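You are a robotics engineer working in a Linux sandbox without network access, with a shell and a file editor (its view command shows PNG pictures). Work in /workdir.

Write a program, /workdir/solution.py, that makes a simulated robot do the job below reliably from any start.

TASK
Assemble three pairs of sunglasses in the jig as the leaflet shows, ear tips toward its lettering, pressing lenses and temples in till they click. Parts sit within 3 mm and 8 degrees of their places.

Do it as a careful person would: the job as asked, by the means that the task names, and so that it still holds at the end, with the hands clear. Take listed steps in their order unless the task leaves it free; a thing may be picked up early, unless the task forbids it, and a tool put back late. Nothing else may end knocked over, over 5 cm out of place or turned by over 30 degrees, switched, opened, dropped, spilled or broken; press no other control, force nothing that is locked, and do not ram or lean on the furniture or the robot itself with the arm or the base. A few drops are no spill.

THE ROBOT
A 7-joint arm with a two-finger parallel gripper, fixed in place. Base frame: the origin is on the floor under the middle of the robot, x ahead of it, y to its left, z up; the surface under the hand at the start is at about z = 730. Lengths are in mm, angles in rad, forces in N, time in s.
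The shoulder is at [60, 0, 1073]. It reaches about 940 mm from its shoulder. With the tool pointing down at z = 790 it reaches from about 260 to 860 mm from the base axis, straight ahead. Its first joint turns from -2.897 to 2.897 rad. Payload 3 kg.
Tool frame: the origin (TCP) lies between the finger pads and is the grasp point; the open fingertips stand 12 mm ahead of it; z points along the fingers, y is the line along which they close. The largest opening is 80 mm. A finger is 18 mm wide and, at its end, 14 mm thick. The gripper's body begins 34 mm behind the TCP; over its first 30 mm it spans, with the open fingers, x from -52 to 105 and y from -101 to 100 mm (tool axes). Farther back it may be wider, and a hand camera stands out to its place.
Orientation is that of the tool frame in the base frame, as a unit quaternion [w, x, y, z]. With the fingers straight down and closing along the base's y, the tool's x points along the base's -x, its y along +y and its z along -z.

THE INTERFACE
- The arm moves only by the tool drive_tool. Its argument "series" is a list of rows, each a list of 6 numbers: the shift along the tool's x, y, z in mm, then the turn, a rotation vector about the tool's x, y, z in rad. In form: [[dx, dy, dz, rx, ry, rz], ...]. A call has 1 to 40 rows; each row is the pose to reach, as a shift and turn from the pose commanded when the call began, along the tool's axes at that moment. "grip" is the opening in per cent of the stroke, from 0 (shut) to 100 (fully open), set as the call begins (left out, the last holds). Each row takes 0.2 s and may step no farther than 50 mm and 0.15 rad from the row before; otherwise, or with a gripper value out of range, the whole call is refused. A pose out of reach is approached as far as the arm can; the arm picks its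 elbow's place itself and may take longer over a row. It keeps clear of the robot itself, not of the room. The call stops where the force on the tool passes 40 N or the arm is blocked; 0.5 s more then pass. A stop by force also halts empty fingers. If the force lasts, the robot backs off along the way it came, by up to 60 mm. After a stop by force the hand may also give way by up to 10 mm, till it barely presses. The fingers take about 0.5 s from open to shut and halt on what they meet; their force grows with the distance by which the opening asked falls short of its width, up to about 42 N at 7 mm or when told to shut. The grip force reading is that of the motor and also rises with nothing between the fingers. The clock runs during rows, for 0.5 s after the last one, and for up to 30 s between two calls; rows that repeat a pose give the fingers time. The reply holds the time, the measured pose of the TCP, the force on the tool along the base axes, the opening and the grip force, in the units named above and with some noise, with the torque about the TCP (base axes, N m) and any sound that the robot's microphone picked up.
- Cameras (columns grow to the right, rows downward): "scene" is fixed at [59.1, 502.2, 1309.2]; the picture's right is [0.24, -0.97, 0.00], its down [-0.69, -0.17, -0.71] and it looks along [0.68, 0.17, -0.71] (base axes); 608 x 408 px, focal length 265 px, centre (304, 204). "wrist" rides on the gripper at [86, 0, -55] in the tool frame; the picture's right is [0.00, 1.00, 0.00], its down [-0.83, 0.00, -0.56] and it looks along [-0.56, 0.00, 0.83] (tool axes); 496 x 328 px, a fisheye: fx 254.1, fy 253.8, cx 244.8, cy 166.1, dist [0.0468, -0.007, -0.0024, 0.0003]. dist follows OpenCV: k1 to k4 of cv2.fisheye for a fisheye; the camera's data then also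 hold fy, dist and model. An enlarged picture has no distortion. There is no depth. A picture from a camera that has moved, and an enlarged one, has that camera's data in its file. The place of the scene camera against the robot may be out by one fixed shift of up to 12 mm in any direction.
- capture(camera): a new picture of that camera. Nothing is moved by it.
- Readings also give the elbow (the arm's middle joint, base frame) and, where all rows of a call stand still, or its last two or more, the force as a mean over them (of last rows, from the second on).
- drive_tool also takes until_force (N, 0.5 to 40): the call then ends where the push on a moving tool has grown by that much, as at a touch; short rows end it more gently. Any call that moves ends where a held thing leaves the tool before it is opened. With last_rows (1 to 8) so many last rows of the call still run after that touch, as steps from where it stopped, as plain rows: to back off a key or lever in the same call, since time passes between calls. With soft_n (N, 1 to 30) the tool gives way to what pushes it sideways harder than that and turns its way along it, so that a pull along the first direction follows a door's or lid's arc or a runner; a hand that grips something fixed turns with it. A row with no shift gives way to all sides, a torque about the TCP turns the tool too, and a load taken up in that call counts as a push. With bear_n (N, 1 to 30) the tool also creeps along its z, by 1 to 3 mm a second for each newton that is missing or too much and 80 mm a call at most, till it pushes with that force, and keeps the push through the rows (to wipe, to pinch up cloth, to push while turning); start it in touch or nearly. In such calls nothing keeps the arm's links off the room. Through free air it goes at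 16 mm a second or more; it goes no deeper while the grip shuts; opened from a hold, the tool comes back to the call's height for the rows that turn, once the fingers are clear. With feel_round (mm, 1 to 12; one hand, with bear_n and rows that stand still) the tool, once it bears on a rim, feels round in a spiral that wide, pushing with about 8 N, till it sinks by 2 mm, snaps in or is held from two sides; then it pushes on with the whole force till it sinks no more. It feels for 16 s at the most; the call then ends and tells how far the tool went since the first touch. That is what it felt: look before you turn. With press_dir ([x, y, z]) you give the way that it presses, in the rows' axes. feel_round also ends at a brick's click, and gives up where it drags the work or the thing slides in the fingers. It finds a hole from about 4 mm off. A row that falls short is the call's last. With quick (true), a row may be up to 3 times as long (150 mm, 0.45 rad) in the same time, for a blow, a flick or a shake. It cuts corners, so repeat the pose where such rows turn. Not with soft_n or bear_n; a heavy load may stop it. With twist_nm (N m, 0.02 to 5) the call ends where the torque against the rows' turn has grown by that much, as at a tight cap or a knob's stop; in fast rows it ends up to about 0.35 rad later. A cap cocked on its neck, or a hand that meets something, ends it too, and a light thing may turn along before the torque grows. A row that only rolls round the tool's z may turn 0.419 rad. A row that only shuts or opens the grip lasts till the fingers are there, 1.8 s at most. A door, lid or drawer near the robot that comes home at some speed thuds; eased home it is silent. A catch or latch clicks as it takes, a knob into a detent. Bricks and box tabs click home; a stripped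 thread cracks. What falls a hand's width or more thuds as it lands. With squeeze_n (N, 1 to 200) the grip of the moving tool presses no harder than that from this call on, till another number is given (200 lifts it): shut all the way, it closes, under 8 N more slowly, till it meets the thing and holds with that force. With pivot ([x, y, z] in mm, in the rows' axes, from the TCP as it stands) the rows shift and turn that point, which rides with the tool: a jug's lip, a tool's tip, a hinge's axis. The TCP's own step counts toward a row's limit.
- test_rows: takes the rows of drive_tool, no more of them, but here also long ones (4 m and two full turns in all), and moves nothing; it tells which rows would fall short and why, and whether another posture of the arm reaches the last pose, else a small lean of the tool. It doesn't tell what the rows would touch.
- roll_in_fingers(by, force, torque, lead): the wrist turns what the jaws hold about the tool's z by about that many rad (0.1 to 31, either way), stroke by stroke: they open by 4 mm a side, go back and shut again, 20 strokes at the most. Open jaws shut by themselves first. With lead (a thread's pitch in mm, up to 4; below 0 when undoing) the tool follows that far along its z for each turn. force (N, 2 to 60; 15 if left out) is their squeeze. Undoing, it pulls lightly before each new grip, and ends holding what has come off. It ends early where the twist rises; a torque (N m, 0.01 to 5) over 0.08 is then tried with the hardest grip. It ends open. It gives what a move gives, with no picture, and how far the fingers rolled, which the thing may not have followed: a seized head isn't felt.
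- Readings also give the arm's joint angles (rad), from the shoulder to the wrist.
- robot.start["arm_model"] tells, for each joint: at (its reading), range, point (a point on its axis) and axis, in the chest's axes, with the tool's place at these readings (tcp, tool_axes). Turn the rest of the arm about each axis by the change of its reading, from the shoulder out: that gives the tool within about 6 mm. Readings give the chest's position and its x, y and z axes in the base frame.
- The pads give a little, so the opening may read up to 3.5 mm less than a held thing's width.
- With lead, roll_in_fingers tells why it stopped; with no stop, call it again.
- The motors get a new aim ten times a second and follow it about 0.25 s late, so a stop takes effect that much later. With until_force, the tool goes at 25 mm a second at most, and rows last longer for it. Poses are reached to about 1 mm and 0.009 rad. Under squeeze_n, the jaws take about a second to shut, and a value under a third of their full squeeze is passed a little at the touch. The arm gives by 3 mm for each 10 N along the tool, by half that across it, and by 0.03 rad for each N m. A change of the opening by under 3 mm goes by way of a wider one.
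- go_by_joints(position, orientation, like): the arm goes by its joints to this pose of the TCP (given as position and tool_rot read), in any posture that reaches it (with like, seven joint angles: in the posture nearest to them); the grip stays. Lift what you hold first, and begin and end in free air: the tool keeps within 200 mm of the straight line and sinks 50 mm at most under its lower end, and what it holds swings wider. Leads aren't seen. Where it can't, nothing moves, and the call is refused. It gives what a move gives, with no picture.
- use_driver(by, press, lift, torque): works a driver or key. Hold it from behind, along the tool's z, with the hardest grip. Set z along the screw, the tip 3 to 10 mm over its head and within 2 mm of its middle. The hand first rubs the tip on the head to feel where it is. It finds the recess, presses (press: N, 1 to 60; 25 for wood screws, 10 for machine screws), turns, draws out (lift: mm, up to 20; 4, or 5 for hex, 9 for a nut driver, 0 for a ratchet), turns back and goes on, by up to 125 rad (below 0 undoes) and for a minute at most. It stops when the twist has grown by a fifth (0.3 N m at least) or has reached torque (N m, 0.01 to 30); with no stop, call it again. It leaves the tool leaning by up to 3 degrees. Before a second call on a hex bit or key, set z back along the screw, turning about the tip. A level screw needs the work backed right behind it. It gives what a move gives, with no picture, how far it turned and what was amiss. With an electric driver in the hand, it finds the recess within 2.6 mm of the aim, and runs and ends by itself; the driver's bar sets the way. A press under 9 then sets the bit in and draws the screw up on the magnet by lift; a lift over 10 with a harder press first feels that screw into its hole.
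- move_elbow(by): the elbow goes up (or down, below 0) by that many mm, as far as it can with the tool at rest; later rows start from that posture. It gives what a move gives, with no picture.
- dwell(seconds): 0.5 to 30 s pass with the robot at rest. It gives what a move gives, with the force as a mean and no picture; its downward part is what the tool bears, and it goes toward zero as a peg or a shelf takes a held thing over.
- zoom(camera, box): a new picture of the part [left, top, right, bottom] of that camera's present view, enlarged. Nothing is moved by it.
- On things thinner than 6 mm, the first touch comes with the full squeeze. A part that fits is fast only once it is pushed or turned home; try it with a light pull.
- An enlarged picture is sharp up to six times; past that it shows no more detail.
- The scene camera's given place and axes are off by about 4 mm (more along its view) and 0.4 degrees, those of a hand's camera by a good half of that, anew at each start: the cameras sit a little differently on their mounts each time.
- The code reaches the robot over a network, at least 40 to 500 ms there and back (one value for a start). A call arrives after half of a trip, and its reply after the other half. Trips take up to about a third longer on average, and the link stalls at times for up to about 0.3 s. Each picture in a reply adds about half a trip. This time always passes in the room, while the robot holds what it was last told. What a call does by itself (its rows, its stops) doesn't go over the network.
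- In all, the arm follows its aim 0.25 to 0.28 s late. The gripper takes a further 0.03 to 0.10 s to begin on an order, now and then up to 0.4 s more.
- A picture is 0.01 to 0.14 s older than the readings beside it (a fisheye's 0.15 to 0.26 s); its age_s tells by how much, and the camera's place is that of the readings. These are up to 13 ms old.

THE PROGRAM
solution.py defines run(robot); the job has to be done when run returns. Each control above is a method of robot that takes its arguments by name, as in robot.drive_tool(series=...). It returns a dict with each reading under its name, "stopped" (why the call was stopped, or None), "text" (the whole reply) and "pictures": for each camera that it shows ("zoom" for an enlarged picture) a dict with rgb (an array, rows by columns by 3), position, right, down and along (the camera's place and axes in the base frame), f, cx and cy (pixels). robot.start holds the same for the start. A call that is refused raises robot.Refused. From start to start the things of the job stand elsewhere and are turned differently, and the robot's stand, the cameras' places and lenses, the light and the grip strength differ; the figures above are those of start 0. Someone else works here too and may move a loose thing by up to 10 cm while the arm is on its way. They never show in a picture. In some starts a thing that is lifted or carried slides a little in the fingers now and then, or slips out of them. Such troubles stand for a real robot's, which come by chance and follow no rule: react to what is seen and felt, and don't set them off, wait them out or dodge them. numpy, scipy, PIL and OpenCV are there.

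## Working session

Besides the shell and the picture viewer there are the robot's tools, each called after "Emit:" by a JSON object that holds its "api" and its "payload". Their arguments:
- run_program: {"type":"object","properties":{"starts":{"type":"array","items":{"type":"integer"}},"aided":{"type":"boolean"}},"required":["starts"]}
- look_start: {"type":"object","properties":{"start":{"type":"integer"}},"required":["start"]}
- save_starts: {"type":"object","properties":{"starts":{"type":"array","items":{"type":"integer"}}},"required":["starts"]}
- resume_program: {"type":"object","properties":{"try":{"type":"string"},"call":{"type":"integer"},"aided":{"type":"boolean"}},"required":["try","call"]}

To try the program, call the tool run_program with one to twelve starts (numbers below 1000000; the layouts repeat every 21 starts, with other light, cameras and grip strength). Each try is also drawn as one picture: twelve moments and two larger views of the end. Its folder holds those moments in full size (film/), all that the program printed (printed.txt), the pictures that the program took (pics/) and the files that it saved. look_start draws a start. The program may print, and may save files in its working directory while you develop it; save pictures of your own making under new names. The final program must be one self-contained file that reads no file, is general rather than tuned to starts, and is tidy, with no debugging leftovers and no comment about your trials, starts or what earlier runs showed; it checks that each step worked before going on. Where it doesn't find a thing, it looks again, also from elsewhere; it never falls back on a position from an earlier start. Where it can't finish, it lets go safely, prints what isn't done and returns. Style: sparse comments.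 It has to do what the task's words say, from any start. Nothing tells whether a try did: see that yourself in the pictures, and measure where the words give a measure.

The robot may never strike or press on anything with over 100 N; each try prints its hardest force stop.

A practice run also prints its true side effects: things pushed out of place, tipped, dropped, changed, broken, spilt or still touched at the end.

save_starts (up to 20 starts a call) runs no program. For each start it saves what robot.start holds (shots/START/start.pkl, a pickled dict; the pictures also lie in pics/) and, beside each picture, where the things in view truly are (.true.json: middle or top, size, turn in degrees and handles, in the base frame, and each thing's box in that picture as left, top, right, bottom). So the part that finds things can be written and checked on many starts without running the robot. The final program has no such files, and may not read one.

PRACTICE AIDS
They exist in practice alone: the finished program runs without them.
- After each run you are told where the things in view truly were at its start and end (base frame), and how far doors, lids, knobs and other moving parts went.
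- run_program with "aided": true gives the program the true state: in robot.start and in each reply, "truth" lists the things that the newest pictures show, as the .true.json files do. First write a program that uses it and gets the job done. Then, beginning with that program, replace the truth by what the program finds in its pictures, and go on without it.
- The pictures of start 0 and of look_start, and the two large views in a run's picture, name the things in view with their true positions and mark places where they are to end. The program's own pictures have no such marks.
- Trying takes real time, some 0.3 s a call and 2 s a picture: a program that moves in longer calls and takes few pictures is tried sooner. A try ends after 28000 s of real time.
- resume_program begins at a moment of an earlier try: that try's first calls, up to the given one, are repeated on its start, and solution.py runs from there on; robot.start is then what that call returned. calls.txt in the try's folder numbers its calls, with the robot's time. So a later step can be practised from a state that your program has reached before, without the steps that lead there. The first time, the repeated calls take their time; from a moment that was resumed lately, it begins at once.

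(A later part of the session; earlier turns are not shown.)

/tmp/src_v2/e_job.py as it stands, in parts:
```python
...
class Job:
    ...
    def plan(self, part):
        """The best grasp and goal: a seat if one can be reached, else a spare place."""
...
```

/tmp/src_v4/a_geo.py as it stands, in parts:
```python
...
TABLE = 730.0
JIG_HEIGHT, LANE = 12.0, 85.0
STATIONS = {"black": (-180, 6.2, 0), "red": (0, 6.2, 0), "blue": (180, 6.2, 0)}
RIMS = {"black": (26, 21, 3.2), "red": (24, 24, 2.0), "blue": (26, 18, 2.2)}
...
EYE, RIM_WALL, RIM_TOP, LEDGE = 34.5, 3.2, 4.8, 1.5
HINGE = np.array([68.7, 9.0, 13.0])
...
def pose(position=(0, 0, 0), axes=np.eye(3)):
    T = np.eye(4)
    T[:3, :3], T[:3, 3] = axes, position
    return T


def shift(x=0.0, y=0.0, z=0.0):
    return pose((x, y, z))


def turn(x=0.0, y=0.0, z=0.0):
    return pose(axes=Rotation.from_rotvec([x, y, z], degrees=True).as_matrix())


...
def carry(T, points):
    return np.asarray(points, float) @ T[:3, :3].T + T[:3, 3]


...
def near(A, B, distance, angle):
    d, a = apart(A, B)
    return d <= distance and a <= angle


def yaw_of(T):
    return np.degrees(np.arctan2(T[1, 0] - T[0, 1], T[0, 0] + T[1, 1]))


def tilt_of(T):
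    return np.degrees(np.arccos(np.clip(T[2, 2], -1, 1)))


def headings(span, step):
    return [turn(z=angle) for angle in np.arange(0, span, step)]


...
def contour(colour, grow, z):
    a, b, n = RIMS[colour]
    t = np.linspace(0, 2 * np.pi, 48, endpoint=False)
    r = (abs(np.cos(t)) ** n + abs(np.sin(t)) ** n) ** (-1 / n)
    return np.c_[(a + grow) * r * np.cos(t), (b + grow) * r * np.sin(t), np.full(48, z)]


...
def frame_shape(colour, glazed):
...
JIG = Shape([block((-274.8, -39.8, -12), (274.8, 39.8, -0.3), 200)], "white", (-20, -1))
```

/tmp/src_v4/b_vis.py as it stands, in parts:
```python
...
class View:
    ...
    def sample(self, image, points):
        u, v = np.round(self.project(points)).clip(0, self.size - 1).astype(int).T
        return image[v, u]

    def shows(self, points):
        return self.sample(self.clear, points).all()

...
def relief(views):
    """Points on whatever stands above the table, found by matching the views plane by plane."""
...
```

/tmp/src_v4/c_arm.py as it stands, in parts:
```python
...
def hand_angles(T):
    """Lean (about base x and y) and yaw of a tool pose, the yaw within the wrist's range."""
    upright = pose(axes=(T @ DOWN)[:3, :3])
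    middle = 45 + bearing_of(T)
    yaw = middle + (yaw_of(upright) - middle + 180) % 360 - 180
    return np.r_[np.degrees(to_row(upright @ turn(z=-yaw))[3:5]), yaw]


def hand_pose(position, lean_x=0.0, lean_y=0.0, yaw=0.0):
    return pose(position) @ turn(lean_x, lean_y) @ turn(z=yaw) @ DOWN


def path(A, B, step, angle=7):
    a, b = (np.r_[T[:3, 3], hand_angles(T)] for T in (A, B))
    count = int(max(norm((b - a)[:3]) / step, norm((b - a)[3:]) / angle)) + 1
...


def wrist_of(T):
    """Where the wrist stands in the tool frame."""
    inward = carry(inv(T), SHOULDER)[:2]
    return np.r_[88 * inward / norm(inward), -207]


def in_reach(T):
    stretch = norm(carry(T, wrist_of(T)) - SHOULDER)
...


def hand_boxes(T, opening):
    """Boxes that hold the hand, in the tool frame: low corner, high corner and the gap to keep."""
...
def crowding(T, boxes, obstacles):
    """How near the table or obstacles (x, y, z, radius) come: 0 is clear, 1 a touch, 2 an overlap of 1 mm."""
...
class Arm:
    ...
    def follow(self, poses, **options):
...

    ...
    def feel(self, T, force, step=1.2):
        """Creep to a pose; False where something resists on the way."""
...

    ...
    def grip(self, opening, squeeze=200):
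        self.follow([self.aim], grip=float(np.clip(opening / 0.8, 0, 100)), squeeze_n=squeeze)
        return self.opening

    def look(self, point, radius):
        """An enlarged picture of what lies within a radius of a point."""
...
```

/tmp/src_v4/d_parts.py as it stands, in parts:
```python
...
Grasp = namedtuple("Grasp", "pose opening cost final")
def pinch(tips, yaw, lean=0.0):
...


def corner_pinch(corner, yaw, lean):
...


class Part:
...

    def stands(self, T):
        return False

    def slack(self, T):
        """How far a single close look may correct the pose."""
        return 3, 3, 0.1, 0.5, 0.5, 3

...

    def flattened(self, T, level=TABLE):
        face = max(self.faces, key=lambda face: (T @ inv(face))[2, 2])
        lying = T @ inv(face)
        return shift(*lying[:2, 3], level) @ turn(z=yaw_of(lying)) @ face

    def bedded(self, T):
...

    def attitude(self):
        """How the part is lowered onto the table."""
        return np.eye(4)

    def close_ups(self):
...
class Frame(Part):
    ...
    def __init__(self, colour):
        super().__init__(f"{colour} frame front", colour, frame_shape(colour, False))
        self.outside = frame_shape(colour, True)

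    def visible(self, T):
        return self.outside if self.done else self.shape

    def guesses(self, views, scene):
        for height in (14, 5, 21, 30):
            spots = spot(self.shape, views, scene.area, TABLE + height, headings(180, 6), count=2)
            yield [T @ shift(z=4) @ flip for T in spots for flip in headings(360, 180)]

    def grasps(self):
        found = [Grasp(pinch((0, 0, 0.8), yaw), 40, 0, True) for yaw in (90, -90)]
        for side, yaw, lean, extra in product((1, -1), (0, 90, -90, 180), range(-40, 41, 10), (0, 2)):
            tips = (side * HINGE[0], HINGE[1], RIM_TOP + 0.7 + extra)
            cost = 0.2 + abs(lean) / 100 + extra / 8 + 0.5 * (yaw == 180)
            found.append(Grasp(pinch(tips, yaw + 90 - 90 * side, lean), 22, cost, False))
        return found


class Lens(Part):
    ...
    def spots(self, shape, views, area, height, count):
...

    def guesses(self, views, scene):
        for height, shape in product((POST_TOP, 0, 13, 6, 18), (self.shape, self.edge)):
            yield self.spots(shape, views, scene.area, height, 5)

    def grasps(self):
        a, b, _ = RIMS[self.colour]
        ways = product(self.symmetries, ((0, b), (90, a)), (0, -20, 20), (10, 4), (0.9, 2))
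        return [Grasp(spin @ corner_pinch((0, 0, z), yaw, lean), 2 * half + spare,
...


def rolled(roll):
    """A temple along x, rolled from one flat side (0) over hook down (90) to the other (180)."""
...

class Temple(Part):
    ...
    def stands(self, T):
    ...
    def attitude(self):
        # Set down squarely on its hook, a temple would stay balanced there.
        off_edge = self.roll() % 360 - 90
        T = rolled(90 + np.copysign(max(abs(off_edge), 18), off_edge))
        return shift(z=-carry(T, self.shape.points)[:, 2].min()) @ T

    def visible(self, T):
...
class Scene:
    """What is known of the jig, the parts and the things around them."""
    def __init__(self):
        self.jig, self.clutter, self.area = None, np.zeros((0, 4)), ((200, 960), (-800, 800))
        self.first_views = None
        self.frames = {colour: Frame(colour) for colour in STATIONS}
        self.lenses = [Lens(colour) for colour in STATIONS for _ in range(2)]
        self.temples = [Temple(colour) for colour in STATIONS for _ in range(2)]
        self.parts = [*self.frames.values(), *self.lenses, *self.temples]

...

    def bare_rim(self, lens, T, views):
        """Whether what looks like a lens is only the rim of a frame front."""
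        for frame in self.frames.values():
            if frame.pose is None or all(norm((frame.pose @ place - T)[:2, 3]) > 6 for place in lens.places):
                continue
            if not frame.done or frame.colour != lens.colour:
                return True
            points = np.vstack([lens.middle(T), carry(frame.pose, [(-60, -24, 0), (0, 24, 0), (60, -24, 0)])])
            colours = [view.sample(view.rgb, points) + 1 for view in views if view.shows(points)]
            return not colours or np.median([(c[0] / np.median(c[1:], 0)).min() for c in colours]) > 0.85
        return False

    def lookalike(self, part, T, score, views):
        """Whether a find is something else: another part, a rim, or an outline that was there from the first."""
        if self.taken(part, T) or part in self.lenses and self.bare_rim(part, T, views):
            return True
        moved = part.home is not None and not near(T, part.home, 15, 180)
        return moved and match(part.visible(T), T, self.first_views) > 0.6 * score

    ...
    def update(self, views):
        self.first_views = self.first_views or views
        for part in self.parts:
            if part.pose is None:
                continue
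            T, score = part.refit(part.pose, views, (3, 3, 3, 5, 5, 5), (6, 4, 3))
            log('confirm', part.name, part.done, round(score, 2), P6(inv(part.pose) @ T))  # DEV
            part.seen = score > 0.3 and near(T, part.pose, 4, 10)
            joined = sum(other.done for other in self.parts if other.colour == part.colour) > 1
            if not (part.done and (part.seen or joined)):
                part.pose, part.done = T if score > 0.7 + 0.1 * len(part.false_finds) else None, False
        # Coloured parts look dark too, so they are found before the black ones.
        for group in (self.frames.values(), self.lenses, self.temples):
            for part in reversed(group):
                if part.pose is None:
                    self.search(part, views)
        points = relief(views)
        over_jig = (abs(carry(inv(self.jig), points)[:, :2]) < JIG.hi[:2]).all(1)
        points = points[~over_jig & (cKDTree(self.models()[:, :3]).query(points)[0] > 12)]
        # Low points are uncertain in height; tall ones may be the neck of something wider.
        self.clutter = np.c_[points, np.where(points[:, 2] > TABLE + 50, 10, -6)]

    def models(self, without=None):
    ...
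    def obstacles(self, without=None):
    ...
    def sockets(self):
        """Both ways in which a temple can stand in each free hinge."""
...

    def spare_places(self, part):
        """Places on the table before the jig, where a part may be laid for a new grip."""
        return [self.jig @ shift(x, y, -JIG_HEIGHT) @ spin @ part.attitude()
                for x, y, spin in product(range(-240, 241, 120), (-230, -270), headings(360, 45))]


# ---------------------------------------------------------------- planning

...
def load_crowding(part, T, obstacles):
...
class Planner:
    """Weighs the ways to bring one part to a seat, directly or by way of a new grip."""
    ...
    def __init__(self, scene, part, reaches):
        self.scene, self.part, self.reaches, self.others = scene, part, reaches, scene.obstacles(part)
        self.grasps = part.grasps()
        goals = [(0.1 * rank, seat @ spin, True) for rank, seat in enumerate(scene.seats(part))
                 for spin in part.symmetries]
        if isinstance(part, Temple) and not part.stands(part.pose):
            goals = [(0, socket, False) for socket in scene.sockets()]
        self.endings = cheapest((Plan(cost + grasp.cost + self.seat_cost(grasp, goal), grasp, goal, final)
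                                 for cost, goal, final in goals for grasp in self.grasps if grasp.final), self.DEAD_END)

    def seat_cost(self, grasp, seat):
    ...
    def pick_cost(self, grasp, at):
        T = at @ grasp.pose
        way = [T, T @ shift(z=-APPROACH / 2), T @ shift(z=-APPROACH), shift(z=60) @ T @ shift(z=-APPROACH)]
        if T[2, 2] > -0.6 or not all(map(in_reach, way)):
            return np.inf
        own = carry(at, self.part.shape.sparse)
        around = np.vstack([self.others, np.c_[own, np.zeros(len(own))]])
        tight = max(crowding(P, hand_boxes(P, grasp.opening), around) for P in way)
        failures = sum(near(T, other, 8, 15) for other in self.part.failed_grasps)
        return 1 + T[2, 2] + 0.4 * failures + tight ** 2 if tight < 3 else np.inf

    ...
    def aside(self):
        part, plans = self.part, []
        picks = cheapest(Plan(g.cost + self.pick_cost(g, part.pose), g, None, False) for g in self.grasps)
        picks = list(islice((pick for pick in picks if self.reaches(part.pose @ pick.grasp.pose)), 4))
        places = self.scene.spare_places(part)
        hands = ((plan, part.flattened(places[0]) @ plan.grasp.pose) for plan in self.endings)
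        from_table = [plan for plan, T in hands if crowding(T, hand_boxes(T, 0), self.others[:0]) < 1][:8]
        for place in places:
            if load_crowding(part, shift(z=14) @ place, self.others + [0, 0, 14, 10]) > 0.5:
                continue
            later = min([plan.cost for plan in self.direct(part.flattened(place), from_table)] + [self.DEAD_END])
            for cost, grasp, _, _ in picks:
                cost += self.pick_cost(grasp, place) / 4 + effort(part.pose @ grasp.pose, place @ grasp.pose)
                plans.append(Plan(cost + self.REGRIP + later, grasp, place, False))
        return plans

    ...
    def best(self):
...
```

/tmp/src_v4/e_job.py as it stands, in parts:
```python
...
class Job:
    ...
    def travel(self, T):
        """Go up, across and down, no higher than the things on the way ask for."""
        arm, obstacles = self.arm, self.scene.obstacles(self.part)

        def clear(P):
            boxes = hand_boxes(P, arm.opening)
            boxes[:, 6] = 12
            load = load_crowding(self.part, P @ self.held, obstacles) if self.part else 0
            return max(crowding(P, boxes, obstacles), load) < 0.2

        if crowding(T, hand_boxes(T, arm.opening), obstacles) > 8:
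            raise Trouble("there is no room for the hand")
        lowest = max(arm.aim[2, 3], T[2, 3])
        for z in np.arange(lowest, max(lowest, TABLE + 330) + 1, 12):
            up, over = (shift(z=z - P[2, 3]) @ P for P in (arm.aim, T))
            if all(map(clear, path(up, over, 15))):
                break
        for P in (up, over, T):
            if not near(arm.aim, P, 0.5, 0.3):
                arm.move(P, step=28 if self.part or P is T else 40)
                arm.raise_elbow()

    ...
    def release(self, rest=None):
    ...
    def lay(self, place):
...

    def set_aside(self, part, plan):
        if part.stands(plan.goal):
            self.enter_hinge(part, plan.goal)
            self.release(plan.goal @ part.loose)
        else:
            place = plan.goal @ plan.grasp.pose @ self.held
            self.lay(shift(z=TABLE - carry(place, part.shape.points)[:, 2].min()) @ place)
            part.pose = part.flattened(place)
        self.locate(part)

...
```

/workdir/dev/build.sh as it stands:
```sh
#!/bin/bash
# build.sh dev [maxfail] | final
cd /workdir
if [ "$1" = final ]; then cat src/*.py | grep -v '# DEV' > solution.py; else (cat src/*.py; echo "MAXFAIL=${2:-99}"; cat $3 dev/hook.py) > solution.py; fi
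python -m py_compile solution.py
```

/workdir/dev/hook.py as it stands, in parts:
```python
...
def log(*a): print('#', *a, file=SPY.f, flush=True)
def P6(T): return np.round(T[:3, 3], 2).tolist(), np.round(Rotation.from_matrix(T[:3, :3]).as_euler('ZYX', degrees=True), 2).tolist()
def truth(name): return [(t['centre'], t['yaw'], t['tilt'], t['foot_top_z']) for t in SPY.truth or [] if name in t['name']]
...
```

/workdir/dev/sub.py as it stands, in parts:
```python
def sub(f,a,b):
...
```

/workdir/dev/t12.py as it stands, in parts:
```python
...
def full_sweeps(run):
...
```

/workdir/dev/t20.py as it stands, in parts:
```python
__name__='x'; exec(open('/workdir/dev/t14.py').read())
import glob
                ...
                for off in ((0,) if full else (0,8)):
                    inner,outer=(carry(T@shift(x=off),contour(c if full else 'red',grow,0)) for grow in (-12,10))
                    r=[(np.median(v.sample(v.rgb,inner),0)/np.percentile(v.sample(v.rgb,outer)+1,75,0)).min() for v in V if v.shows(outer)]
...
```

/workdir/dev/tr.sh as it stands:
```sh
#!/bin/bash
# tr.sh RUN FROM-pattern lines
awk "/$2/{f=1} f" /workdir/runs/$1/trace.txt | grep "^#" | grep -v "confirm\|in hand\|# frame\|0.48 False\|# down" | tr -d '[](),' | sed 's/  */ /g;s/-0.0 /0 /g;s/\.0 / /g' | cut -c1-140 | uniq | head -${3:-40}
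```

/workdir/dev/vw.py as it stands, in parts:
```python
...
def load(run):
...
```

```bash
cd /workdir; sed -i 's/for grow in (-12,10)/for grow in (-16,10)/' dev/t20.py; export OMP_NUM_THREADS=1 OPENBLAS_NUM_THREADS=1; python dev/t20.py
cat > /tmp/e1.py <<'E'
import sys; sys.path.insert(0,'/workdir/dev')
from sub import sub
A,B,C,D,E=['src/'+f for f in 'a_geo.py b_vis.py c_arm.py d_parts.py e_job.py'.split()]
# regrip
sub(C,'''        self.follow([self.aim], grip=float(np.clip(opening / 0.8, 0, 100)), squeeze_n=squeeze)
        return self.opening''','''        for _ in range(2):
            if self.follow([self.aim], grip=float(np.clip(opening / 0.8, 0, 100)), squeeze_n=squeeze):
                break
        return self.opening''')
# routes
sub(C,'''def wrist_of(T):''','''def routes(A, B):
    """Level ways between two tool poses, lowest first: straight, or round a corner with the turn on one leg."""
    (ax, ay, az), (bx, by, bz) = A[:3, 3], B[:3, 3]
    for z in np.arange(max(az, bz), max(az, bz, TABLE + 330) + 1, 12):
        up, over = shift(z=z - az) @ A, shift(z=z - bz) @ B
        yield [up, over]
        for (x, y), P in product(((bx, ay), (ax, by), (ax - 70, ay), (bx - 70, by)), (A, B)):
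            corner = pose((x, y, z), P[:3, :3])
            if in_reach(corner):
                yield [up, corner, over]


def wrist_of(T):''')
sub(E,'''        lowest = max(arm.aim[2, 3], T[2, 3])
        for z in np.arange(lowest, max(lowest, TABLE + 330) + 1, 12):
            up, over = (shift(z=z - P[2, 3]) @ P for P in (arm.aim, T))
            if all(map(clear, path(up, over, 15))):
                break
        for P in (up, over, T):
''','''        ways = list(routes(arm.aim, T))
        free = (way for way in ways if clear(way[-1])
                and all(clear(P) for A, B in zip(way, way[1:]) for P in path(A, B, 15)))
        highest = [way for way in ways if len(way) == 2][-1]
        for P in (*next(free, highest), T):
''')
# parts
sub(D,'''    def attitude(self):
        """How the part is lowered onto the table."""
        return np.eye(4)
''','''    def grounded(self, T, level=0.0):
        return shift(z=level - carry(T, self.shape.points)[:, 2].min()) @ T

    def attitude(self):
        """How the part is lowered onto the table."""
        return self.face(self.pose)
''')
sub(D,'''    def flattened(self, T, level=TABLE):
        face = max(self.faces, key=lambda face: (T @ inv(face))[2, 2])
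        lying = T @ inv(face)
        return shift(*lying[:2, 3], level) @ turn(z=yaw_of(lying)) @ face
''','''    def face(self, T):
        return max(self.faces, key=lambda face: (T @ inv(face))[2, 2])

    def flattened(self, T, level=TABLE):
        lying = T @ inv(self.face(T))
        return shift(*lying[:2, 3], level) @ turn(z=yaw_of(lying)) @ self.face(T)
''')
sub(D,'''        T = rolled(90 + np.copysign(max(abs(off_edge), 18), off_edge))
        return shift(z=-carry(T, self.shape.points)[:, 2].min()) @ T
''','''        return self.grounded(rolled(90 + np.copysign(max(abs(off_edge), 18), off_edge)))
''')
sub(D,'''    def stands(self, T):
        return False
''','''    def stands(self, T):
        return False

    def overturned(self, T):
        return False
''')
sub(D,'''        self.outside = frame_shape(colour, True)

    def visible(self, T):
        return self.outside if self.done else self.shape
''','''        self.outside = frame_shape(colour, True)
        on_hinges = np.degrees(np.arctan2(HINGE[2] - RIM_TOP, RIMS[colour][1] + 6))
        self.faces = [np.eye(4), self.grounded(turn(x=180 - on_hinges))]
        self.on_end = shift(x=70) @ self.grounded(turn(y=-100) @ self.faces[1])

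    def visible(self, T):
        return self.outside if self.done else self.shape

    def overturned(self, T):
        return T[2, 2] < 0

    def refit(self, T, views, *settings):
        fits = [super().refit(T, views, *settings)]
        if self.home is not None and not self.done:
            other, score = super().refit(fits[0][0] @ shift(z=RIM_TOP) @ turn(y=180), views, *settings)
            fits.append((other, score))
        return max(fits, key=lambda f: f[1] - 0.2 * (carry(f[0], self.shape.points)[:, 2].min() < TABLE - 4))
''')
sub(D,'''    def grasps(self):
        found = [Grasp(pinch((0, 0, 0.8), yaw), 40, 0, True) for yaw in (90, -90)]
''','''    def grasps(self):
        if self.overturned(self.pose):
            lying, width = inv(self.faces[1]), 2 * (RIMS[self.colour][1] + RIM_WALL)
            across_rim = Grasp(lying @ corner_pinch((EYE + 2, 0, 0.9), 0, 45), width + 12, 0, True)
            return [across_rim] + [Grasp(turn(y=180) @ pinch((0, 0, -depth), yaw, lean), 40, 1 / depth, False)
                                   for depth, yaw, lean in product((2, 4), (90, -90), (0, 15, -15))]
        found = [Grasp(pinch((0, 0, 0.8), yaw), 40, 0, True) for yaw in (90, -90)]
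''')
sub(D,'''            yield self.spots(shape, views, scene.area, height, 5)
''','''            yield self.spots(shape, views, scene.area, height, 5)
        for post in scene.posts:
            yield [post @ side @ shift(0, -26, -9) @ turn(x=35) @ spin
                   for side, spin in product(headings(360, 30), headings(1 if self.round else 180, 60))]
''')
sub(D,'''        self.first_views = None
''','''        self.first_views, self.posts = None, []
''')
s=open('/workdir/'+D).read(); a=s.index('    def bare_rim'); b=s.index('    def lookalike')
sub(D,s[a:b],'''    def over_jig(self, points):
        return (abs(carry(inv(self.jig), points)[..., :2]) < JIG.hi[:2]).all(-1)

    def bare_rim(self, lens, T, views):
        """Whether what looks like a lens is the rim of a loose frame front, or leaves the jig undimmed."""
        loose = [frame.pose for frame in self.frames.values() if frame.pose is not None and not frame.done]
        if any(norm((frame @ place - T)[:2, 3]) < 6 for frame, place in product(loose, lens.places)):
            return True
        inner, outer = (carry(T, contour(lens.colour, grow, 0)) for grow in (-16, 10))
        passed = [(np.median(view.sample(view.rgb, inner), 0) / np.percentile(view.sample(view.rgb, outer) + 1, 75, 0))
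                  for view in views if view.shows(inner)]
        return self.over_jig(T[:3, 3]) and (not passed or np.median(passed, 0).min() > 0.84)

''')
sub(D,'''        points = relief(views)
        over_jig = (abs(carry(inv(self.jig), points)[:, :2]) < JIG.hi[:2]).all(1)
        points = points[~over_jig & (cKDTree(self.models()[:, :3]).query(points)[0] > 12)]
        # Low points are uncertain in height; tall ones may be the neck of something wider.
        self.clutter = np.c_[points, np.where(points[:, 2] > TABLE + 50, 10, -6)]
''','''        self.posts = self.posts or [lens.pose for lens in self.lenses if lens.pose is not None]
        points = relief(views)
        tall = points[:, 2] > TABLE + 50
        foreign = ~self.over_jig(points) & (cKDTree(self.models()[:, :3]).query(points)[0] > np.where(tall, 35, 12))
        # Low points are uncertain in height; tall ones may be the neck of something wider.
        self.clutter = np.c_[points, np.where(tall, 10, -6)][foreign]
''')
sub(D,'''    def spare_places(self, part):
        """Places on the table before the jig, where a part may be laid for a new grip."""
        return [self.jig @ shift(x, y, -JIG_HEIGHT) @ spin @ part.attitude()
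                for x, y, spin in product(range(-240, 241, 120), (-230, -270), headings(360, 45))]
''','''    def spare_places(self, part):
        """Free places on the table before the jig, where a part may be laid for a new grip."""
        places = [self.jig @ shift(x, y, -JIG_HEIGHT) @ spin
                  for x, y, spin in product(range(-240, 241, 120), (-230, -270), headings(360, 45))]
        raised = self.obstacles(part) + [0, 0, 14, 10]
        return [place for place in places if load_crowding(part, shift(z=14) @ place @ part.attitude(), raised) < 0.5]
''')
sub(D,'''            goals = [(0, socket, False) for socket in scene.sockets()]
''','''            goals = [(0, socket, False) for socket in scene.sockets()]
        if part.overturned(part.pose):
            goals = [(0, place @ part.on_end, False) for place in scene.spare_places(part)]
''')
sub(D,'''        places = self.scene.spare_places(part)
        hands = ((plan, part.flattened(places[0]) @ plan.grasp.pose) for plan in self.endings)
''','''        hands = ((plan, part.flattened(part.attitude()) @ plan.grasp.pose) for plan in self.endings)
''')
sub(D,'''        for place in places:
            if load_crowding(part, shift(z=14) @ place, self.others + [0, 0, 14, 10]) > 0.5:
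                continue
''','''        for place in (T @ part.attitude() for T in self.scene.spare_places(part)):
''')
sub(D,'''        failures = sum(near(T, other, 8, 15) for other in self.part.failed_grasps)
        return 1 + T[2, 2] + 0.4 * failures + tight ** 2''','''        failures = sum(near(T @ flip, other, 8, 15) for other in self.part.failed_grasps for flip in headings(360, 180))
        return 1 + T[2, 2] + 0.8 * failures + tight ** 2''')
sub(E,'''    def set_aside(self, part, plan):
        if part.stands(plan.goal):''','''    def turn_over(self, frame, plan):
        """Stand a frame front on its far end and draw it down onto its face, pivoting in the fingers."""
        arm, T, place = self.arm, plan.goal @ plan.grasp.pose, plan.goal @ inv(frame.on_end)
        self.travel(shift(z=15) @ T)
        arm.feel(shift(z=-8) @ T, 2, 1.5)
        end = hand_pose(carry(place, (-70, 0, 34)), yaw=hand_angles(T)[2])
        way, fall = path(arm.aim, end, 6), arm.aim[2, 3] - end[2, 3]
        arm.follow([shift(z=fall * t * (1 - t)) @ P for P, t in zip(way, np.linspace(0, 1, len(way) + 1)[1:])],
                   until_force=12)
        self.release(place @ turn(z=180))

    def set_aside(self, part, plan):
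        if part.overturned(self.origin):
            self.turn_over(part, plan)
        elif part.stands(plan.goal):''')
sub(E,'''            self.lay(shift(z=TABLE - carry(place, part.shape.points)[:, 2].min()) @ place)''','''            self.lay(part.grounded(place, TABLE))''')
E
python /tmp/e1.py; head -12 dev/lib.py
```

```text
('black', False) 26 [0.99 1.01 1.05 1.1  1.15]
('black', True) 65 [0.57 0.59 0.61 0.64 0.67]
('blue', False) 40 [0.9  0.93 0.96 0.98 1.  ]
('blue', True) 54 [0.49 0.56 0.57 0.59 0.6 ]
('red', False) 44 [0.54 1.01 1.03 1.04 1.05]
('red', True) 55 [0.62 0.64 0.66 0.71 0.78]
import glob,sys,pickle,json
sys.path.insert(0,'/workdir/dev')
from vw import load
for _f in sorted(glob.glob('/workdir/src/*.py')): exec(compile(open(_f).read(),_f,'exec'))
def P6(T): return np.round(T[:3, 3], 2).tolist(), np.round(Rotation.from_matrix(T[:3, :3]).as_euler('ZYX', degrees=True), 2).tolist()
def views_of(run,err=None):
    V,start=load(run)
    w,x,y,z=start['tool_rot']; at=pose(start['position'],Rotation.from_quat([x,y,z,w]).as_matrix())
    if 'wrist' not in start['pictures']:
        start=pickle.load(open('/workdir/shots/0/start.pkl','rb')); w,x,y,z=start['tool_rot']; at=pose(start['position'],Rotation.from_quat([x,y,z,w]).as_matrix())
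    m=Mount(inv(at)@camera_pose(start['pictures']['wrist']))
    if err is not None: m.error=from_row(np.array(err))
```

```bash
cd /workdir; cat > /tmp/e2.py <<'E'
import sys; sys.path.insert(0,'/workdir/dev')
from sub import sub
A,B,C,D,E=['src/'+f for f in 'a_geo.py b_vis.py c_arm.py d_parts.py e_job.py'.split()]
sub(E,"if part.overturned(self.origin):","if part.overturned(self.origin) and not part.overturned(plan.goal):")
sub(E,"(-70, 0, 34)","(-45, 0, 25)")
sub(D,"self.on_end = shift(x=70)","self.on_end = shift(x=95)")
E
python /tmp/e2.py; head -12 dev/exp6.py | cut -c1-200; sed -n 155,162p runs/022_start50/calls.txt | cut -c1-100
cat > dev/t21.py <<'E'
__name__='x'; exec(open('/workdir/dev/t14.py').read())
run='022_start50'
S,view,raw,jig=full_sweeps(run); sc=Scene(); sc.jig=jig; sc.area=(sc.area[0],(jig[1,3]-460,jig[1,3]+520))
sc.update([view(n) for n in S[0]]); f=sc.frames['red']; start=f.pose
pickle.dump(start,open('/tmp/x.pkl','wb'))
for g in sc.frames.values(): g.home=g.pose; g.pose=None
sc.update([view(n) for n in S[1]]); print([P6(g.pose) for g in sc.frames.values()])
for k in range(3):
    t=time.time(); plan=Planner(sc,f,lambda *a:True).best(); print(round(time.time()-t,1),round(plan.cost,2),hand_angles(f.pose@plan.grasp.pose).round(),P6(plan.goal),hand_angles(plan.goal@plan.grasp.pose).round(),(plan.goal@plan.grasp.pose)[:3,3].round(),plan.final)
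    f.pose=f.flattened(plan.goal)
class FA:
    opening=29
    def move(s,P,**k): print('  move',P[:3,3].round(),hand_angles(P).round()); s.aim=P
    def raise_elbow(s): pass
j=Job.__new__(Job); j.scene=sc; j.arm=FA(); j.part=f; f.pose=None; g=pinch((0,0,.8),90); j.held=inv(g); j.arm.aim=shift(z=25)@start@g
t=time.time(); j.travel(shift(z=22)@jig@pose(STATIONS['red'])@g); print(time.time()-t)
E
export OMP_NUM_THREADS=1 OPENBLAS_NUM_THREADS=1; time python dev/t21.py
```

```text
def run(robot):
    robot.start=robot.capture(camera='wrist')|{k:v for k,v in robot.dwell(seconds=0.5).items() if k!='pictures'}
    a=Arm(robot); a.settle(a.at); T=a.aim
    a.feel(shift(z=-5.5)@T,4,0.9); log(a.clicks)
    a.grip(13); a.rest(); a.look(carry(a.at,(30,0,110)),42); log(a.clicks, truth('black temple'))
    a.robot.dwell(seconds=5); a.look(carry(a.at,(30,0,110)),42); log(a.clicks, truth('black temple'))
    a.grip(0); a.look(carry(a.at,(30,0,110)),42); log(a.clicks, truth('black temple'))
    a.move(shift(z=20)@a.aim,step=4,soft_n=3); a.look(carry(a.at,(30,0,110)),42); log(a.clicks, truth('black'))
    for p,lx,ly,yaw in (((703,487,748),7,-7,228),((703,487,748),15,-13,228),((703,487,748),15,-13,48),((703,487,748),15,-13,138),((703,487,748),15,-13,200),((703,487,748),15,-13,-42),((760,560,748),28
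        poses=path(a.aim,hand_pose(p,lx,ly,yaw),100,20)
        log(p,lx,ly,yaw,len(poses),in_reach(poses[-1]),robot.test_rows(series=a.rows(poses))['text'][:400])
155 237.9 s drive_tool
156 243.6 s drive_tool
157 247.2 s drive_tool
158 248.2 s drive_tool
159 249.7 s drive_tool
160 254.4 s drive_tool
161 255.7 s move_elbow
162 257.0 s drive_tool
[([660.09, 455.66, 742.0], [-89.91, 0.0, 0.0]), ([657.26, 275.32, 753.64], [90.02, 0.0, 164.71]), ([424.49, 155.96, 730.0], [-134.88, 0.0, 0.0])]Traceback (most recent call last):
  File "/workdir/dev/t21.py", line 9, in <module>
    t=time.time(); plan=Planner(sc,f,lambda *a:True).best(); print(round(time.time()-t,1),round(plan.cost,2),hand_angles(f.pose@plan.grasp.pose).round(),P6(plan.goal),hand_angles(plan.goal@plan.grasp.pose).round(),(plan.goal@plan.grasp.pose)[:3,3].round(),plan.final)
                                                                                                ^^^^^^^^^
AttributeError: 'NoneType' object has no attribute 'cost'

real	0m50.083s
user	0m49.997s
sys	0m1.328s
```

```bash
cd /workdir; python - <<'E'
s=open('dev/t21.py').read()
a=s.index("S,view"); b=s.index("for k in range(3)")
s=s[:a]+'''if not os.path.exists('/tmp/sc50.pkl'):
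'''+''.join('    '+l+'\n' for l in s[a:b].splitlines())+'''    sc.first_views=None; pickle.dump((sc,start),open('/tmp/sc50.pkl','wb'))
sc,start=pickle.load(open('/tmp/sc50.pkl','rb')); f=sc.frames['red']; jig=sc.jig
p=Planner(sc,f,lambda *a:True); print(len(p.endings),len(sc.spare_places(f)),[round(p.pick_cost(g,f.pose),2) for g in p.grasps])
T=f.flattened(f.attitude())@p.grasps[0].pose; print(P6(T),crowding(T,hand_boxes(T,0),p.others[:0]))
'''+s[b:]
s=s.replace("run='022","__name__='__main__'; run='022").replace("__name__='__main__'; run","for c in (Scene,Frame,Lens,Temple,Shape): c.__module__='__main__'\nrun")
open('dev/t21.py','w').write(s)
E
export OMP_NUM_THREADS=1 OPENBLAS_NUM_THREADS=1; time python dev/t21.py 2>&1 | cut -c1-200
```

```text
[([660.09, 455.66, 742.0], [-89.91, 0.0, 0.0]), ([657.26, 275.32, 753.64], [90.02, 0.0, 164.71]), ([424.49, 155.96, 730.0], [-134.88, 0.0, 0.0])]
0 0 [np.float64(1.24), np.float64(0.04), np.float64(0.0), inf, np.float64(0.04), np.float64(0.14), np.float64(0.0), np.float64(0.04), np.float64(0.0), inf, np.float64(0.04), np.float64(0.14), np.float
([38.83, -0.0, 745.96], [-180.0, -45.0, -180.0]) 0.0
Traceback (most recent call last):
  File "/workdir/dev/t21.py", line 15, in <module>
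    t=time.time(); plan=Planner(sc,f,lambda *a:True).best(); print(round(time.time()-t,1),round(plan.cost,2),hand_angles(f.pose@plan.grasp.pose).round(),P6(plan.goal),hand_angles(plan.goal@plan.grasp.
                                                                                                ^^^^^^^^^
AttributeError: 'NoneType' object has no attribute 'cost'
real	0m53.621s
user	0m53.572s
sys	0m1.214s
```

```bash
cd /workdir; sed -i 's/raised = self.obstacles(part) + \[0, 0, 14, 10\]/raised = self.obstacles(part) + [0, 0, 30, 10]/; s/load_crowding(part, shift(z=14) @ place @ part.attitude(), raised)/load_crowding(part, shift(z=30) @ place @ part.attitude(), raised)/' src/d_parts.py
export OMP_NUM_THREADS=1 OPENBLAS_NUM_THREADS=1; time python dev/t21.py 2>&1 | sed 's/np.float64//g' | cut -c1-200
```

```text
20 25 [(1.24), (0.04), (0.0), inf, (0.04), (0.14), (0.0), (0.04), (0.0), inf, (0.04), (0.14), (0.0)]
([38.83, -0.0, 745.96], [-180.0, -45.0, -180.0]) 0.0
3.8 1.32 [-45.  -0.  90.] ([383.47, 479.25, 802.01], [-90.0, -80.0, -15.29]) [55. -0. 90.] [383. 468. 840.] False
0.0 0.1 [  0.   0. -13.] ([659.67, 275.72, 742.0], [-90.0, 0.0, 0.0]) [0. 0. 0.] [660. 276. 755.] True
Traceback (most recent call last):
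  File "/workdir/dev/t21.py", line 15, in <module>
    t=time.time(); plan=Planner(sc,f,lambda *a:True).best(); print(round(time.time()-t,1),round(plan.cost,2),hand_angles(f.pose@plan.grasp.pose).round(),P6(plan.goal),hand_angles(plan.goal@plan.grasp.
                                                                                                ^^^^^^^^^
AttributeError: 'NoneType' object has no attribute 'cost'
real	0m8.809s
user	0m7.653s
sys	0m0.936s
```

```bash
cd /workdir; sed -i 's/for k in range(3):/for k in range(0):/' dev/t21.py; export OMP_NUM_THREADS=1 OPENBLAS_NUM_THREADS=1; python dev/t21.py 2>&1 | tail -6
cat > dev/x_flip.py <<'E'

_init = Job.__init__
def init(self, robot):
    robot.start=robot.capture(camera='wrist')|{k:v for k,v in robot.dwell(seconds=0.5).items() if k!='pictures'}
    _init(self, robot); self.scene.frames['red'].home=shift(606,225,750)
Job.__init__ = init
_next=Job.next_part
def nxt(self):
    p=_next(self)
    if not isinstance(p,Frame): raise _Abort
    return p
Job.next_part=nxt
_to=Job.turn_over
def to(self,frame,plan):
    rel=self.release
    def r2(*a):
        self.arm.look(self.arm.at[:3,3],120); log(truth('red frame')); rel(*a)
    self.release=r2
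    try: _to(self,frame,plan)
    finally: del self.release
Job.turn_over=to
E
dev/build.sh dev 4 dev/x_flip.py
```

```text
20 25 [np.float64(1.24), np.float64(0.04), np.float64(0.0), inf, np.float64(0.04), np.float64(0.14), np.float64(0.0), np.float64(0.04), np.float64(0.0), inf, np.float64(0.04), np.float64(0.14), np.float64(0.0)]
([38.83, -0.0, 745.96], [-180.0, -45.0, -180.0]) 0.0
  move [660. 222. 786.] [0. 0. 0.]
  move [660. 276. 786.] [0. 0. 0.]
  move [660. 276. 777.] [0. 0. 0.]
0.2034616470336914
```

Emit:
{"api": "resume_program", "payload": {"try": "022_start50", "call": 158, "aided": true}}

```text
start 50: the program ran to its end; ended at 1099 s after 596 calls; force stops 0; side effects: none; picture: runs/023_start50/film.png
truly, at the start (base frame, mm): black frame front middle [713.0, 192.0, 750.0], turned 106.0 degrees; red frame front middle [799.0, 11.0, 745.0], turned 14.0 degrees; blue frame front middle [716.0, 494.0, 751.0], turned 79.0 degrees; square sun lens middle [500.0, 405.0, 754.0], turned -80.0 degrees; square sun lens middle [542.0, 169.0, 754.0], turned -80.0 degrees; round sun lens middle [486.0, 484.0, 754.0], turned -80.0 degrees; round sun lens middle [528.0, 248.0, 754.0], turned -80.0 degrees; oval sun lens middle [514.0, 326.0, 754.0], turned -80.0 degrees; oval sun lens middle [556.0, 90.0, 754.0], turned -80.0 degrees; black temple middle [810.0, 321.0, 804.0], turned -91.0 degrees; black temple middle [808.0, 141.0, 804.0], turned -91.0 degrees; red temple middle [812.0, 441.0, 804.0], turned -91.0 degrees; red temple middle [809.0, 201.0, 804.0], turned -91.0 degrees; blue temple middle [811.0, 381.0, 804.0], turned -91.0 degrees; blue temple middle [810.0, 261.0, 804.0], turned -91.0 degrees; lens board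 middle [521.0, 287.0, 741.0], turned -80.0 degrees
truly, at the end (base frame, mm): black frame front middle [660.0, 455.0, 748.0], turned -90.0 degrees; red frame front middle [660.0, 275.0, 748.0], turned -90.0 degrees; blue frame front middle [660.0, 96.0, 748.0], turned -90.0 degrees; square sun lens middle [500.0, 405.0, 754.0], turned -80.0 degrees; square sun lens middle [542.0, 169.0, 754.0], turned -80.0 degrees; round sun lens middle [486.0, 484.0, 754.0], turned -80.0 degrees; round sun lens middle [524.0, 250.0, 754.0], turned -79.0 degrees; oval sun lens middle [514.0, 326.0, 754.0], turned -80.0 degrees; oval sun lens middle [556.0, 90.0, 754.0], turned -80.0 degrees; black temple middle [810.0, 321.0, 804.0], turned -91.0 degrees; black temple middle [808.0, 141.0, 804.0], turned -91.0 degrees; red temple middle [812.0, 441.0, 804.0], turned -91.0 degrees; red temple middle [809.0, 201.0, 804.0], turned -91.0 degrees; blue temple middle [811.0, 381.0, 804.0], turned -91.0 degrees; blue temple middle [810.0, 261.0, 804.0], turned -91.0 degrees; beech batten middle [742.0, 273.0, 737.0], turned -87.0 degrees
red frame front: it is not where it was
red frame front: it does not lie between the pins
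red frame front: it is not where it was
blue frame front: it is not where it was
aborted
```

```bash
cd /workdir; dev/tr.sh 023_start50 mount 90 | grep -v "search.*\(lens\|temple\)" | cut -c1-150
```

```text
# mount -1.4483 0.0333 0.2226 0.0014 0.0019 0.002 jig 653.63 275.62 741.99 -90 0 -0.0
# search blue frame front 0.84 424.36 155.82 730 -134.87 0 0.0
# search red frame front 0.96 607.09 224 753.64 -159.08 0 164.71
# search black frame front 0.93 660.43 455.7 742 -89.97 0 0.0
# plan red frame front 1.86 0 3.18 -7.88 -90 15 0 0. 0. 111. 383.63 395.61 741.64 -180 0 164.71 False
# locate 0.67 0.38 -0.02 0.06 -0.47 0.17 0.56
# locate 0.89 -0.28 -0.78 0.05 -0.46 0.04 0.49
# plan black frame front 0 0 0 13.1 -90 0 180 0. 0. 0. 659.82 455.62 742 -90 0 0 True
# locate 0.9 -0.05 -0.37 -0.03 0.11 0.05 -0.36
# pins 0.53 0.21 0 0 0 0 0.0
# laid 0.9 -0.36 0.32 -0.3 -0.25 0.02 -0.51
# plan red frame front 0.38 38.83 1.14 -4.17 165.23 43.01 -21.13 -0. -45. 181. 300.09 395.61 802 0 -80 -15.28 False
# locate 0.95 -0.27 -0.01 0.04 0 0.04 -0.33
# 285 311 732 -39 174 718 746.0
# locate 0.03 0.35 0.2 0 0.16 0 -0.0
# TROUBLE red frame front it is not where it was
# search red frame front 0.86 284.4 310.96 735.51 140.6 5.88 -2.35
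# plan red frame front 0.23 0 0 13.1 90 0 -180 -2. -6. 51. 659.83 275.62 741.99 -90 0 0 True
# locate 0.44 0.55 0.83 -0.02 -0.9 0.09 0.19
# pins 0.48 0.24 0 0 0 0 0.0
# laid 0.45 -0.48 -2.11 6.64 -0.02 0.09 12.87
# TROUBLE red frame front it does not lie between the pins
# plan red frame front 1.28 38.83 1.14 -4.17 165.23 43.01 -21.13 -45. -0. 90. 383.62 479.15 802 -90 -80 -15.29 False
# locate 0.94 -0.34 -0.22 0.04 0.01 0.28 -0.07
# 353 536 736 141 0 730 743.0
# locate 0.03 -0.08 0.54 0 -0.63 0.02 -0.0
# TROUBLE red frame front it is not where it was
# search red frame front 0.85 353 536.52 730 141.41 0 0.0
# plan blue frame front 0.11 0 0 13.1 90 0 -180 0. 0. 135. 659.84 95.62 741.99 -90 0 0 True
# locate 0.02 0.42 -0.22 0 -0.2 0 -0.0
# TROUBLE blue frame front it is not where it was
# search blue frame front 0.89 386.97 236.54 730 -134.86 0 0.0
# plan blue frame front 0.12 0 0 13.1 90 0 -180 0. 0. 135. 659.84 95.62 741.99 -90 0 0 True
# locate 0.79 0.15 -0.01 -0.05 0.17 -0.02 0.47
# pins 0.66 0.05 0 0 0 0 0.0
# laid 0.8 0.08 -0.81 -0.88 -0.08 0.01 0.87
# plan red frame front 0.23 0 0 13.1 90 0 -180 0. 0. 51. 659.83 275.62 741.99 -90 0 0 True
# locate 0.9 0.26 -0.28 -0.04 -0.1 0.09 0.16
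# pins 0.65 0.17 0 0 0 0 0.0
# laid 0.86 0.36 -0.59 -0.7 0.17 -0.01 0.81
# cpu 128.271235082 wall 736.8394293785095
```

```bash
cd /workdir; awk '/# plan red frame front (0.38|1.28)/{f=1} /TROUBLE/{f=0} f' runs/023_start50/trace.txt | cut -c1-190 | grep -v dwell
```

```text
# plan red frame front 0.38 ([38.83, 1.14, -4.17], [165.23, 43.01, -21.13]) [ -0. -45. 181.] ([300.09, 395.61, 802.0], [-0.0, -80.0, -15.28]) False
144 drive [0.0, 0.0, 0.0, 1] {'grip': 83.0, 'squeeze_n': 200} -> [660.2, 455.3, 801.0] F [0.1, 0.0, -0.2] w 66.1 0.1 t 456.2 el 1171 
145 drive [307.9, -53.2, 2.5, 24]  -> [351.9, 404.0, 800.4] F [0.3, -0.5, 0.0] w 66.1 0.1 t 461.8 el 1303 
146 drive [-25.6, 16.1, -24.7, 3]  -> [313.3, 397.7, 800.1] F [0.3, -0.3, -1.0] w 66.1 0.1 t 463.4 el 1310 
147 move_ 0 {'by': 300} -> [313.5, 397.1, 799.7] F [-0.1, 1.4, 0.0] w 66.1 0.0 t 465.2 el 1340 ['out of reach, approached as far as the arm ca']
148 drive [-16.8, -0.2, 16.7, 1]  -> [313.4, 396.9, 776.3] F [0.0, 0.6, -0.2] w 66.1 0.0 t 466.1 el 1323 
150 zoom
# locate 0.95 ([-0.27, -0.01, 0.04], [-0.0, 0.04, -0.33])
151 go_by [335.6, 396.1, 755.5]  -> [336.0, 396.0, 755.2] F [0.1, 0.2, 1.5] w 66.1 0.1 t 468.8 el 1308 
152 drive [-0.0, 0.0, 14.0, 10] {'until_force': 4, 'soft_n': 30} -> [345.9, 396.0, 745.9] F [0.5, -0.1, 0.8] w 66.1 0.0 t 471.5 el 1298 
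153 drive [0.0, -0.0, 0.0, 1] {'grip': 0.0, 'squeeze_n': 25} -> [345.9, 396.1, 746.0] F [0.1, -0.7, 0.0] w 51.7 24.2 t 473.0 el 1298 
154 drive [17.7, 0.1, -17.7, 4] {'soft_n': 30} -> [345.3, 395.7, 770.5] F [-0.6, 0.7, 0.2] w 51.7 23.9 t 474.6 el 1316 
156 zoom
# in hand 0.96 ([-0.18, -0.32, -0.51], [-0.01, 0.08, 0.31])
157 drive [67.8, 0.3, -67.7, 4]  -> [345.1, 395.3, 866.6] F [0.2, -0.3, -1.0] w 51.7 23.6 t 478.1 el 1367 
158 drive [-24.3, 0.3, -24.3, 15]  -> [311.1, 395.3, 866.7] F [0.1, -0.3, -0.6] w 51.7 24.0 t 481.9 el 1310 
159 drive [9.8, 0.0, 6.9, 1]  -> [311.2, 394.5, 854.1] F [-0.4, 0.6, -0.1] w 51.7 23.4 t 482.9 el 1304 
160 drive [18.8, 0.0, 13.2, 16] {'until_force': 2, 'soft_n': 30} -> [311.6, 394.8, 839.1] F [0.3, -0.6, 0.1] w 51.7 23.7 t 486.0 el 1297 ['stopped in row 12: the force on the tool chan']
161 drive [136.1, -0.7, -47.4, 25] {'until_force': 12} -> [338.4, 394.2, 833.4] F [-0.1, -0.3, -0.5] w 28.9 0.0 t 488.2 el 1312 ['stopped in row 8: the held thing left the too']
163 zoom
# [([285.0, 311.0, 732.0], -39.0, 174, [718.0, 746.0])]
164 drive [0.0, 0.0, 0.0, 1] {'grip': 11.2, 'squeeze_n': 200} -> [338.9, 394.3, 833.3] F [1.1, 1.1, -0.3] w 9.8 0.0 t 490.8 el 1309 
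165 drive [0.0, -0.0, -45.0, 4] {'soft_n': 30} -> [368.6, 394.7, 867.0] F [0.7, 0.6, -0.2] w 9.8 0.1 t 492.3 el 1315 
167 zoom
# locate 0.03 ([0.35, 0.2, -0.0], [0.16, -0.0, -0.0])
# plan red frame front 1.28 ([38.83, 1.14, -4.17], [165.23, 43.01, -21.13]) [-45.  -0.  90.] ([383.62, 479.15, 802.0], [-90.0, -80.0, -15.29]) False
338 drive [0.0, 0.0, -0.0, 1] {'grip': 83.0, 'squeeze_n': 200} -> [628.4, -272.6, 998.0] F [-0.1, 0.2, -0.1] w 66.7 0.1 t 734.9 el 1364 
339 drive [-25.6, 616.4, 9.3, 16]  -> [654.0, 346.2, 999.1] F [0.5, 1.7, -0.2] w 66.7 0.1 t 739.1 el 1199 
340 drive [-148.6, 0.0, 148.6, 8]  -> [654.3, 346.8, 789.2] F [0.6, -0.1, 1.6] w 66.7 0.1 t 741.5 el 1105 
342 zoom
# locate 0.94 ([-0.34, -0.22, 0.04], [0.01, 0.28, -0.07])
343 go_by [657.0, 324.1, 768.0]  -> [657.1, 324.1, 768.1] F [0.1, -0.1, -0.6] w 66.7 0.0 t 744.2 el 1113 
344 drive [0.0, -0.0, 14.0, 9] {'until_force': 4, 'soft_n': 30} -> [657.0, 314.7, 759.1] F [0.9, -0.1, 2.8] w 66.7 0.0 t 746.7 el 1118 
345 drive [-0.0, 0.0, 0.0, 1] {'grip': 0.0, 'squeeze_n': 25} -> [657.8, 314.7, 758.9] F [0.9, -0.6, 2.9] w 51.3 22.9 t 748.5 el 1120 
346 drive [17.6, -0.0, -17.8, 4] {'soft_n': 30} -> [657.6, 314.8, 783.6] F [-0.6, -0.1, 0.8] w 51.3 22.9 t 750.0 el 1136 
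348 zoom
# in hand 0.95 ([-0.23, -0.35, 1.21], [0.2, 1.17, -0.96])
349 drive [58.7, -0.1, -59.3, 3]  -> [656.1, 313.7, 867.3] F [0.4, -0.9, -0.5] w 51.3 23.0 t 753.3 el 1187 
350 drive [-0.2, 273.4, -0.6, 10]  -> [382.5, 312.8, 866.7] F [-0.6, 1.0, -0.1] w 51.4 22.1 t 756.0 el 1329 
351 drive [-109.3, -0.3, -108.3, 15]  -> [383.7, 467.3, 865.7] F [0.8, -0.4, -0.2] w 51.4 22.7 t 760.5 el 1199 
352 move_ 0 {'by': 300} -> [383.7, 467.9, 865.8] F [1.1, -1.0, -0.3] w 51.4 23.1 t 762.8 el 1255 ['out of reach, approached as far as the arm ca']
353 drive [9.8, -0.0, 6.9, 1]  -> [383.2, 468.3, 854.8] F [0.7, 0.6, -0.2] w 51.4 22.3 t 764.5 el 1244 
354 move_ 0 {'by': 300} -> [383.1, 468.3, 854.7] F [-0.8, 0.0, -0.7] w 51.4 22.7 t 765.5 el 1244 ['out of reach, approached as far as the arm ca']
355 drive [18.8, -0.0, 13.2, 16] {'until_force': 2, 'soft_n': 30} -> [383.5, 468.2, 840.0] F [0.1, 0.5, 0.7] w 51.4 22.1 t 768.6 el 1237 ['stopped in row 12: the force on the tool chan']
356 drive [137.2, -0.8, -47.3, 25] {'until_force': 12} -> [385.0, 445.2, 837.0] F [0.5, 0.6, 0.5] w 28.2 0.1 t 770.6 el 1265 ['stopped in row 7: the held thing left the too']
358 zoom
# [([353.0, 536.0, 736.0], 141.0, 0, [730.0, 743.0])]
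359 drive [-0.0, 0.0, 0.0, 1] {'grip': 11.2, 'squeeze_n': 200} -> [384.1, 445.8, 837.2] F [0.2, -0.1, 0.1] w 10.0 0.0 t 773.3 el 1267 
360 drive [-0.0, 0.0, -45.0, 4] {'soft_n': 30} -> [384.3, 414.3, 869.2] F [-0.2, 0.5, -1.4] w 10.0 0.0 t 774.8 el 1286 
362 zoom
# locate 0.03 ([-0.08, 0.54, 0.0], [-0.63, 0.02, -0.0])
```

```bash
cd /workdir; cat > /tmp/e3.py <<'E'
import sys; sys.path.insert(0,'/workdir/dev')
from sub import sub
A,B,C,D,E=['src/'+f for f in 'a_geo.py b_vis.py c_arm.py d_parts.py e_job.py'.split()]
s=open('/workdir/'+E).read(); a=s.index('    def turn_over'); b=s.index('    def set_aside')
sub(E,s[a:b],'')
sub(E,'''        if part.overturned(self.origin) and not part.overturned(plan.goal):
            self.turn_over(part, plan)
        elif part.stands''','''        if part.stands''')
sub(D,"        self.on_end = shift(x=95) @ self.grounded(turn(y=-100) @ self.faces[1])\n","        # Let go on its edge, just past upright, an overturned frame front tips onto its face.\n        self.on_edge = self.grounded(turn(x=-90) @ self.faces[1])\n")
sub(D,"part.on_end","part.on_edge")
sub(D,'''            lying, width = inv(self.faces[1]), 2 * (RIMS[self.colour][1] + RIM_WALL)
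            across_rim = Grasp(lying @ corner_pinch((EYE + 2, 0, 0.9), 0, 45), width + 12, 0, True)
            return [across_rim] + [Grasp(turn(y=180) @ pinch((0, 0, -depth), yaw, lean), 40, 1 / depth, False)
                                   for depth, yaw, lean in product((2, 4), (90, -90), (0, 15, -15))]
''','''            leaning = Grasp(inv(self.faces[1]) @ corner_pinch((0, -2, 4.5), 90, -30), 40, 0, True)
            return [leaning] + [Grasp(turn(y=180) @ pinch((0, 0, -depth), yaw, lean), 40, 1 / depth, False)
                                for depth, yaw, lean in product((2, 4), (90, -90), (0, 15, -15))]
''')
E
python /tmp/e3.py
python - <<'E'
s=open('/workdir/dev/x_flip.py').read(); s=s[:s.index('_to=Job')]+'''_rel=Job.release
def rel(self,*a):
    if a and 50<tilt_of(a[0])<120:
        self.arm.look(self.arm.at[:3,3],100); log(truth('frame'))
    _rel(self,*a)
Job.release=rel
'''
open('/workdir/dev/x_flip.py','w').write(s)
E
dev/build.sh dev 4 dev/x_flip.py
```

```text
(no output)
```

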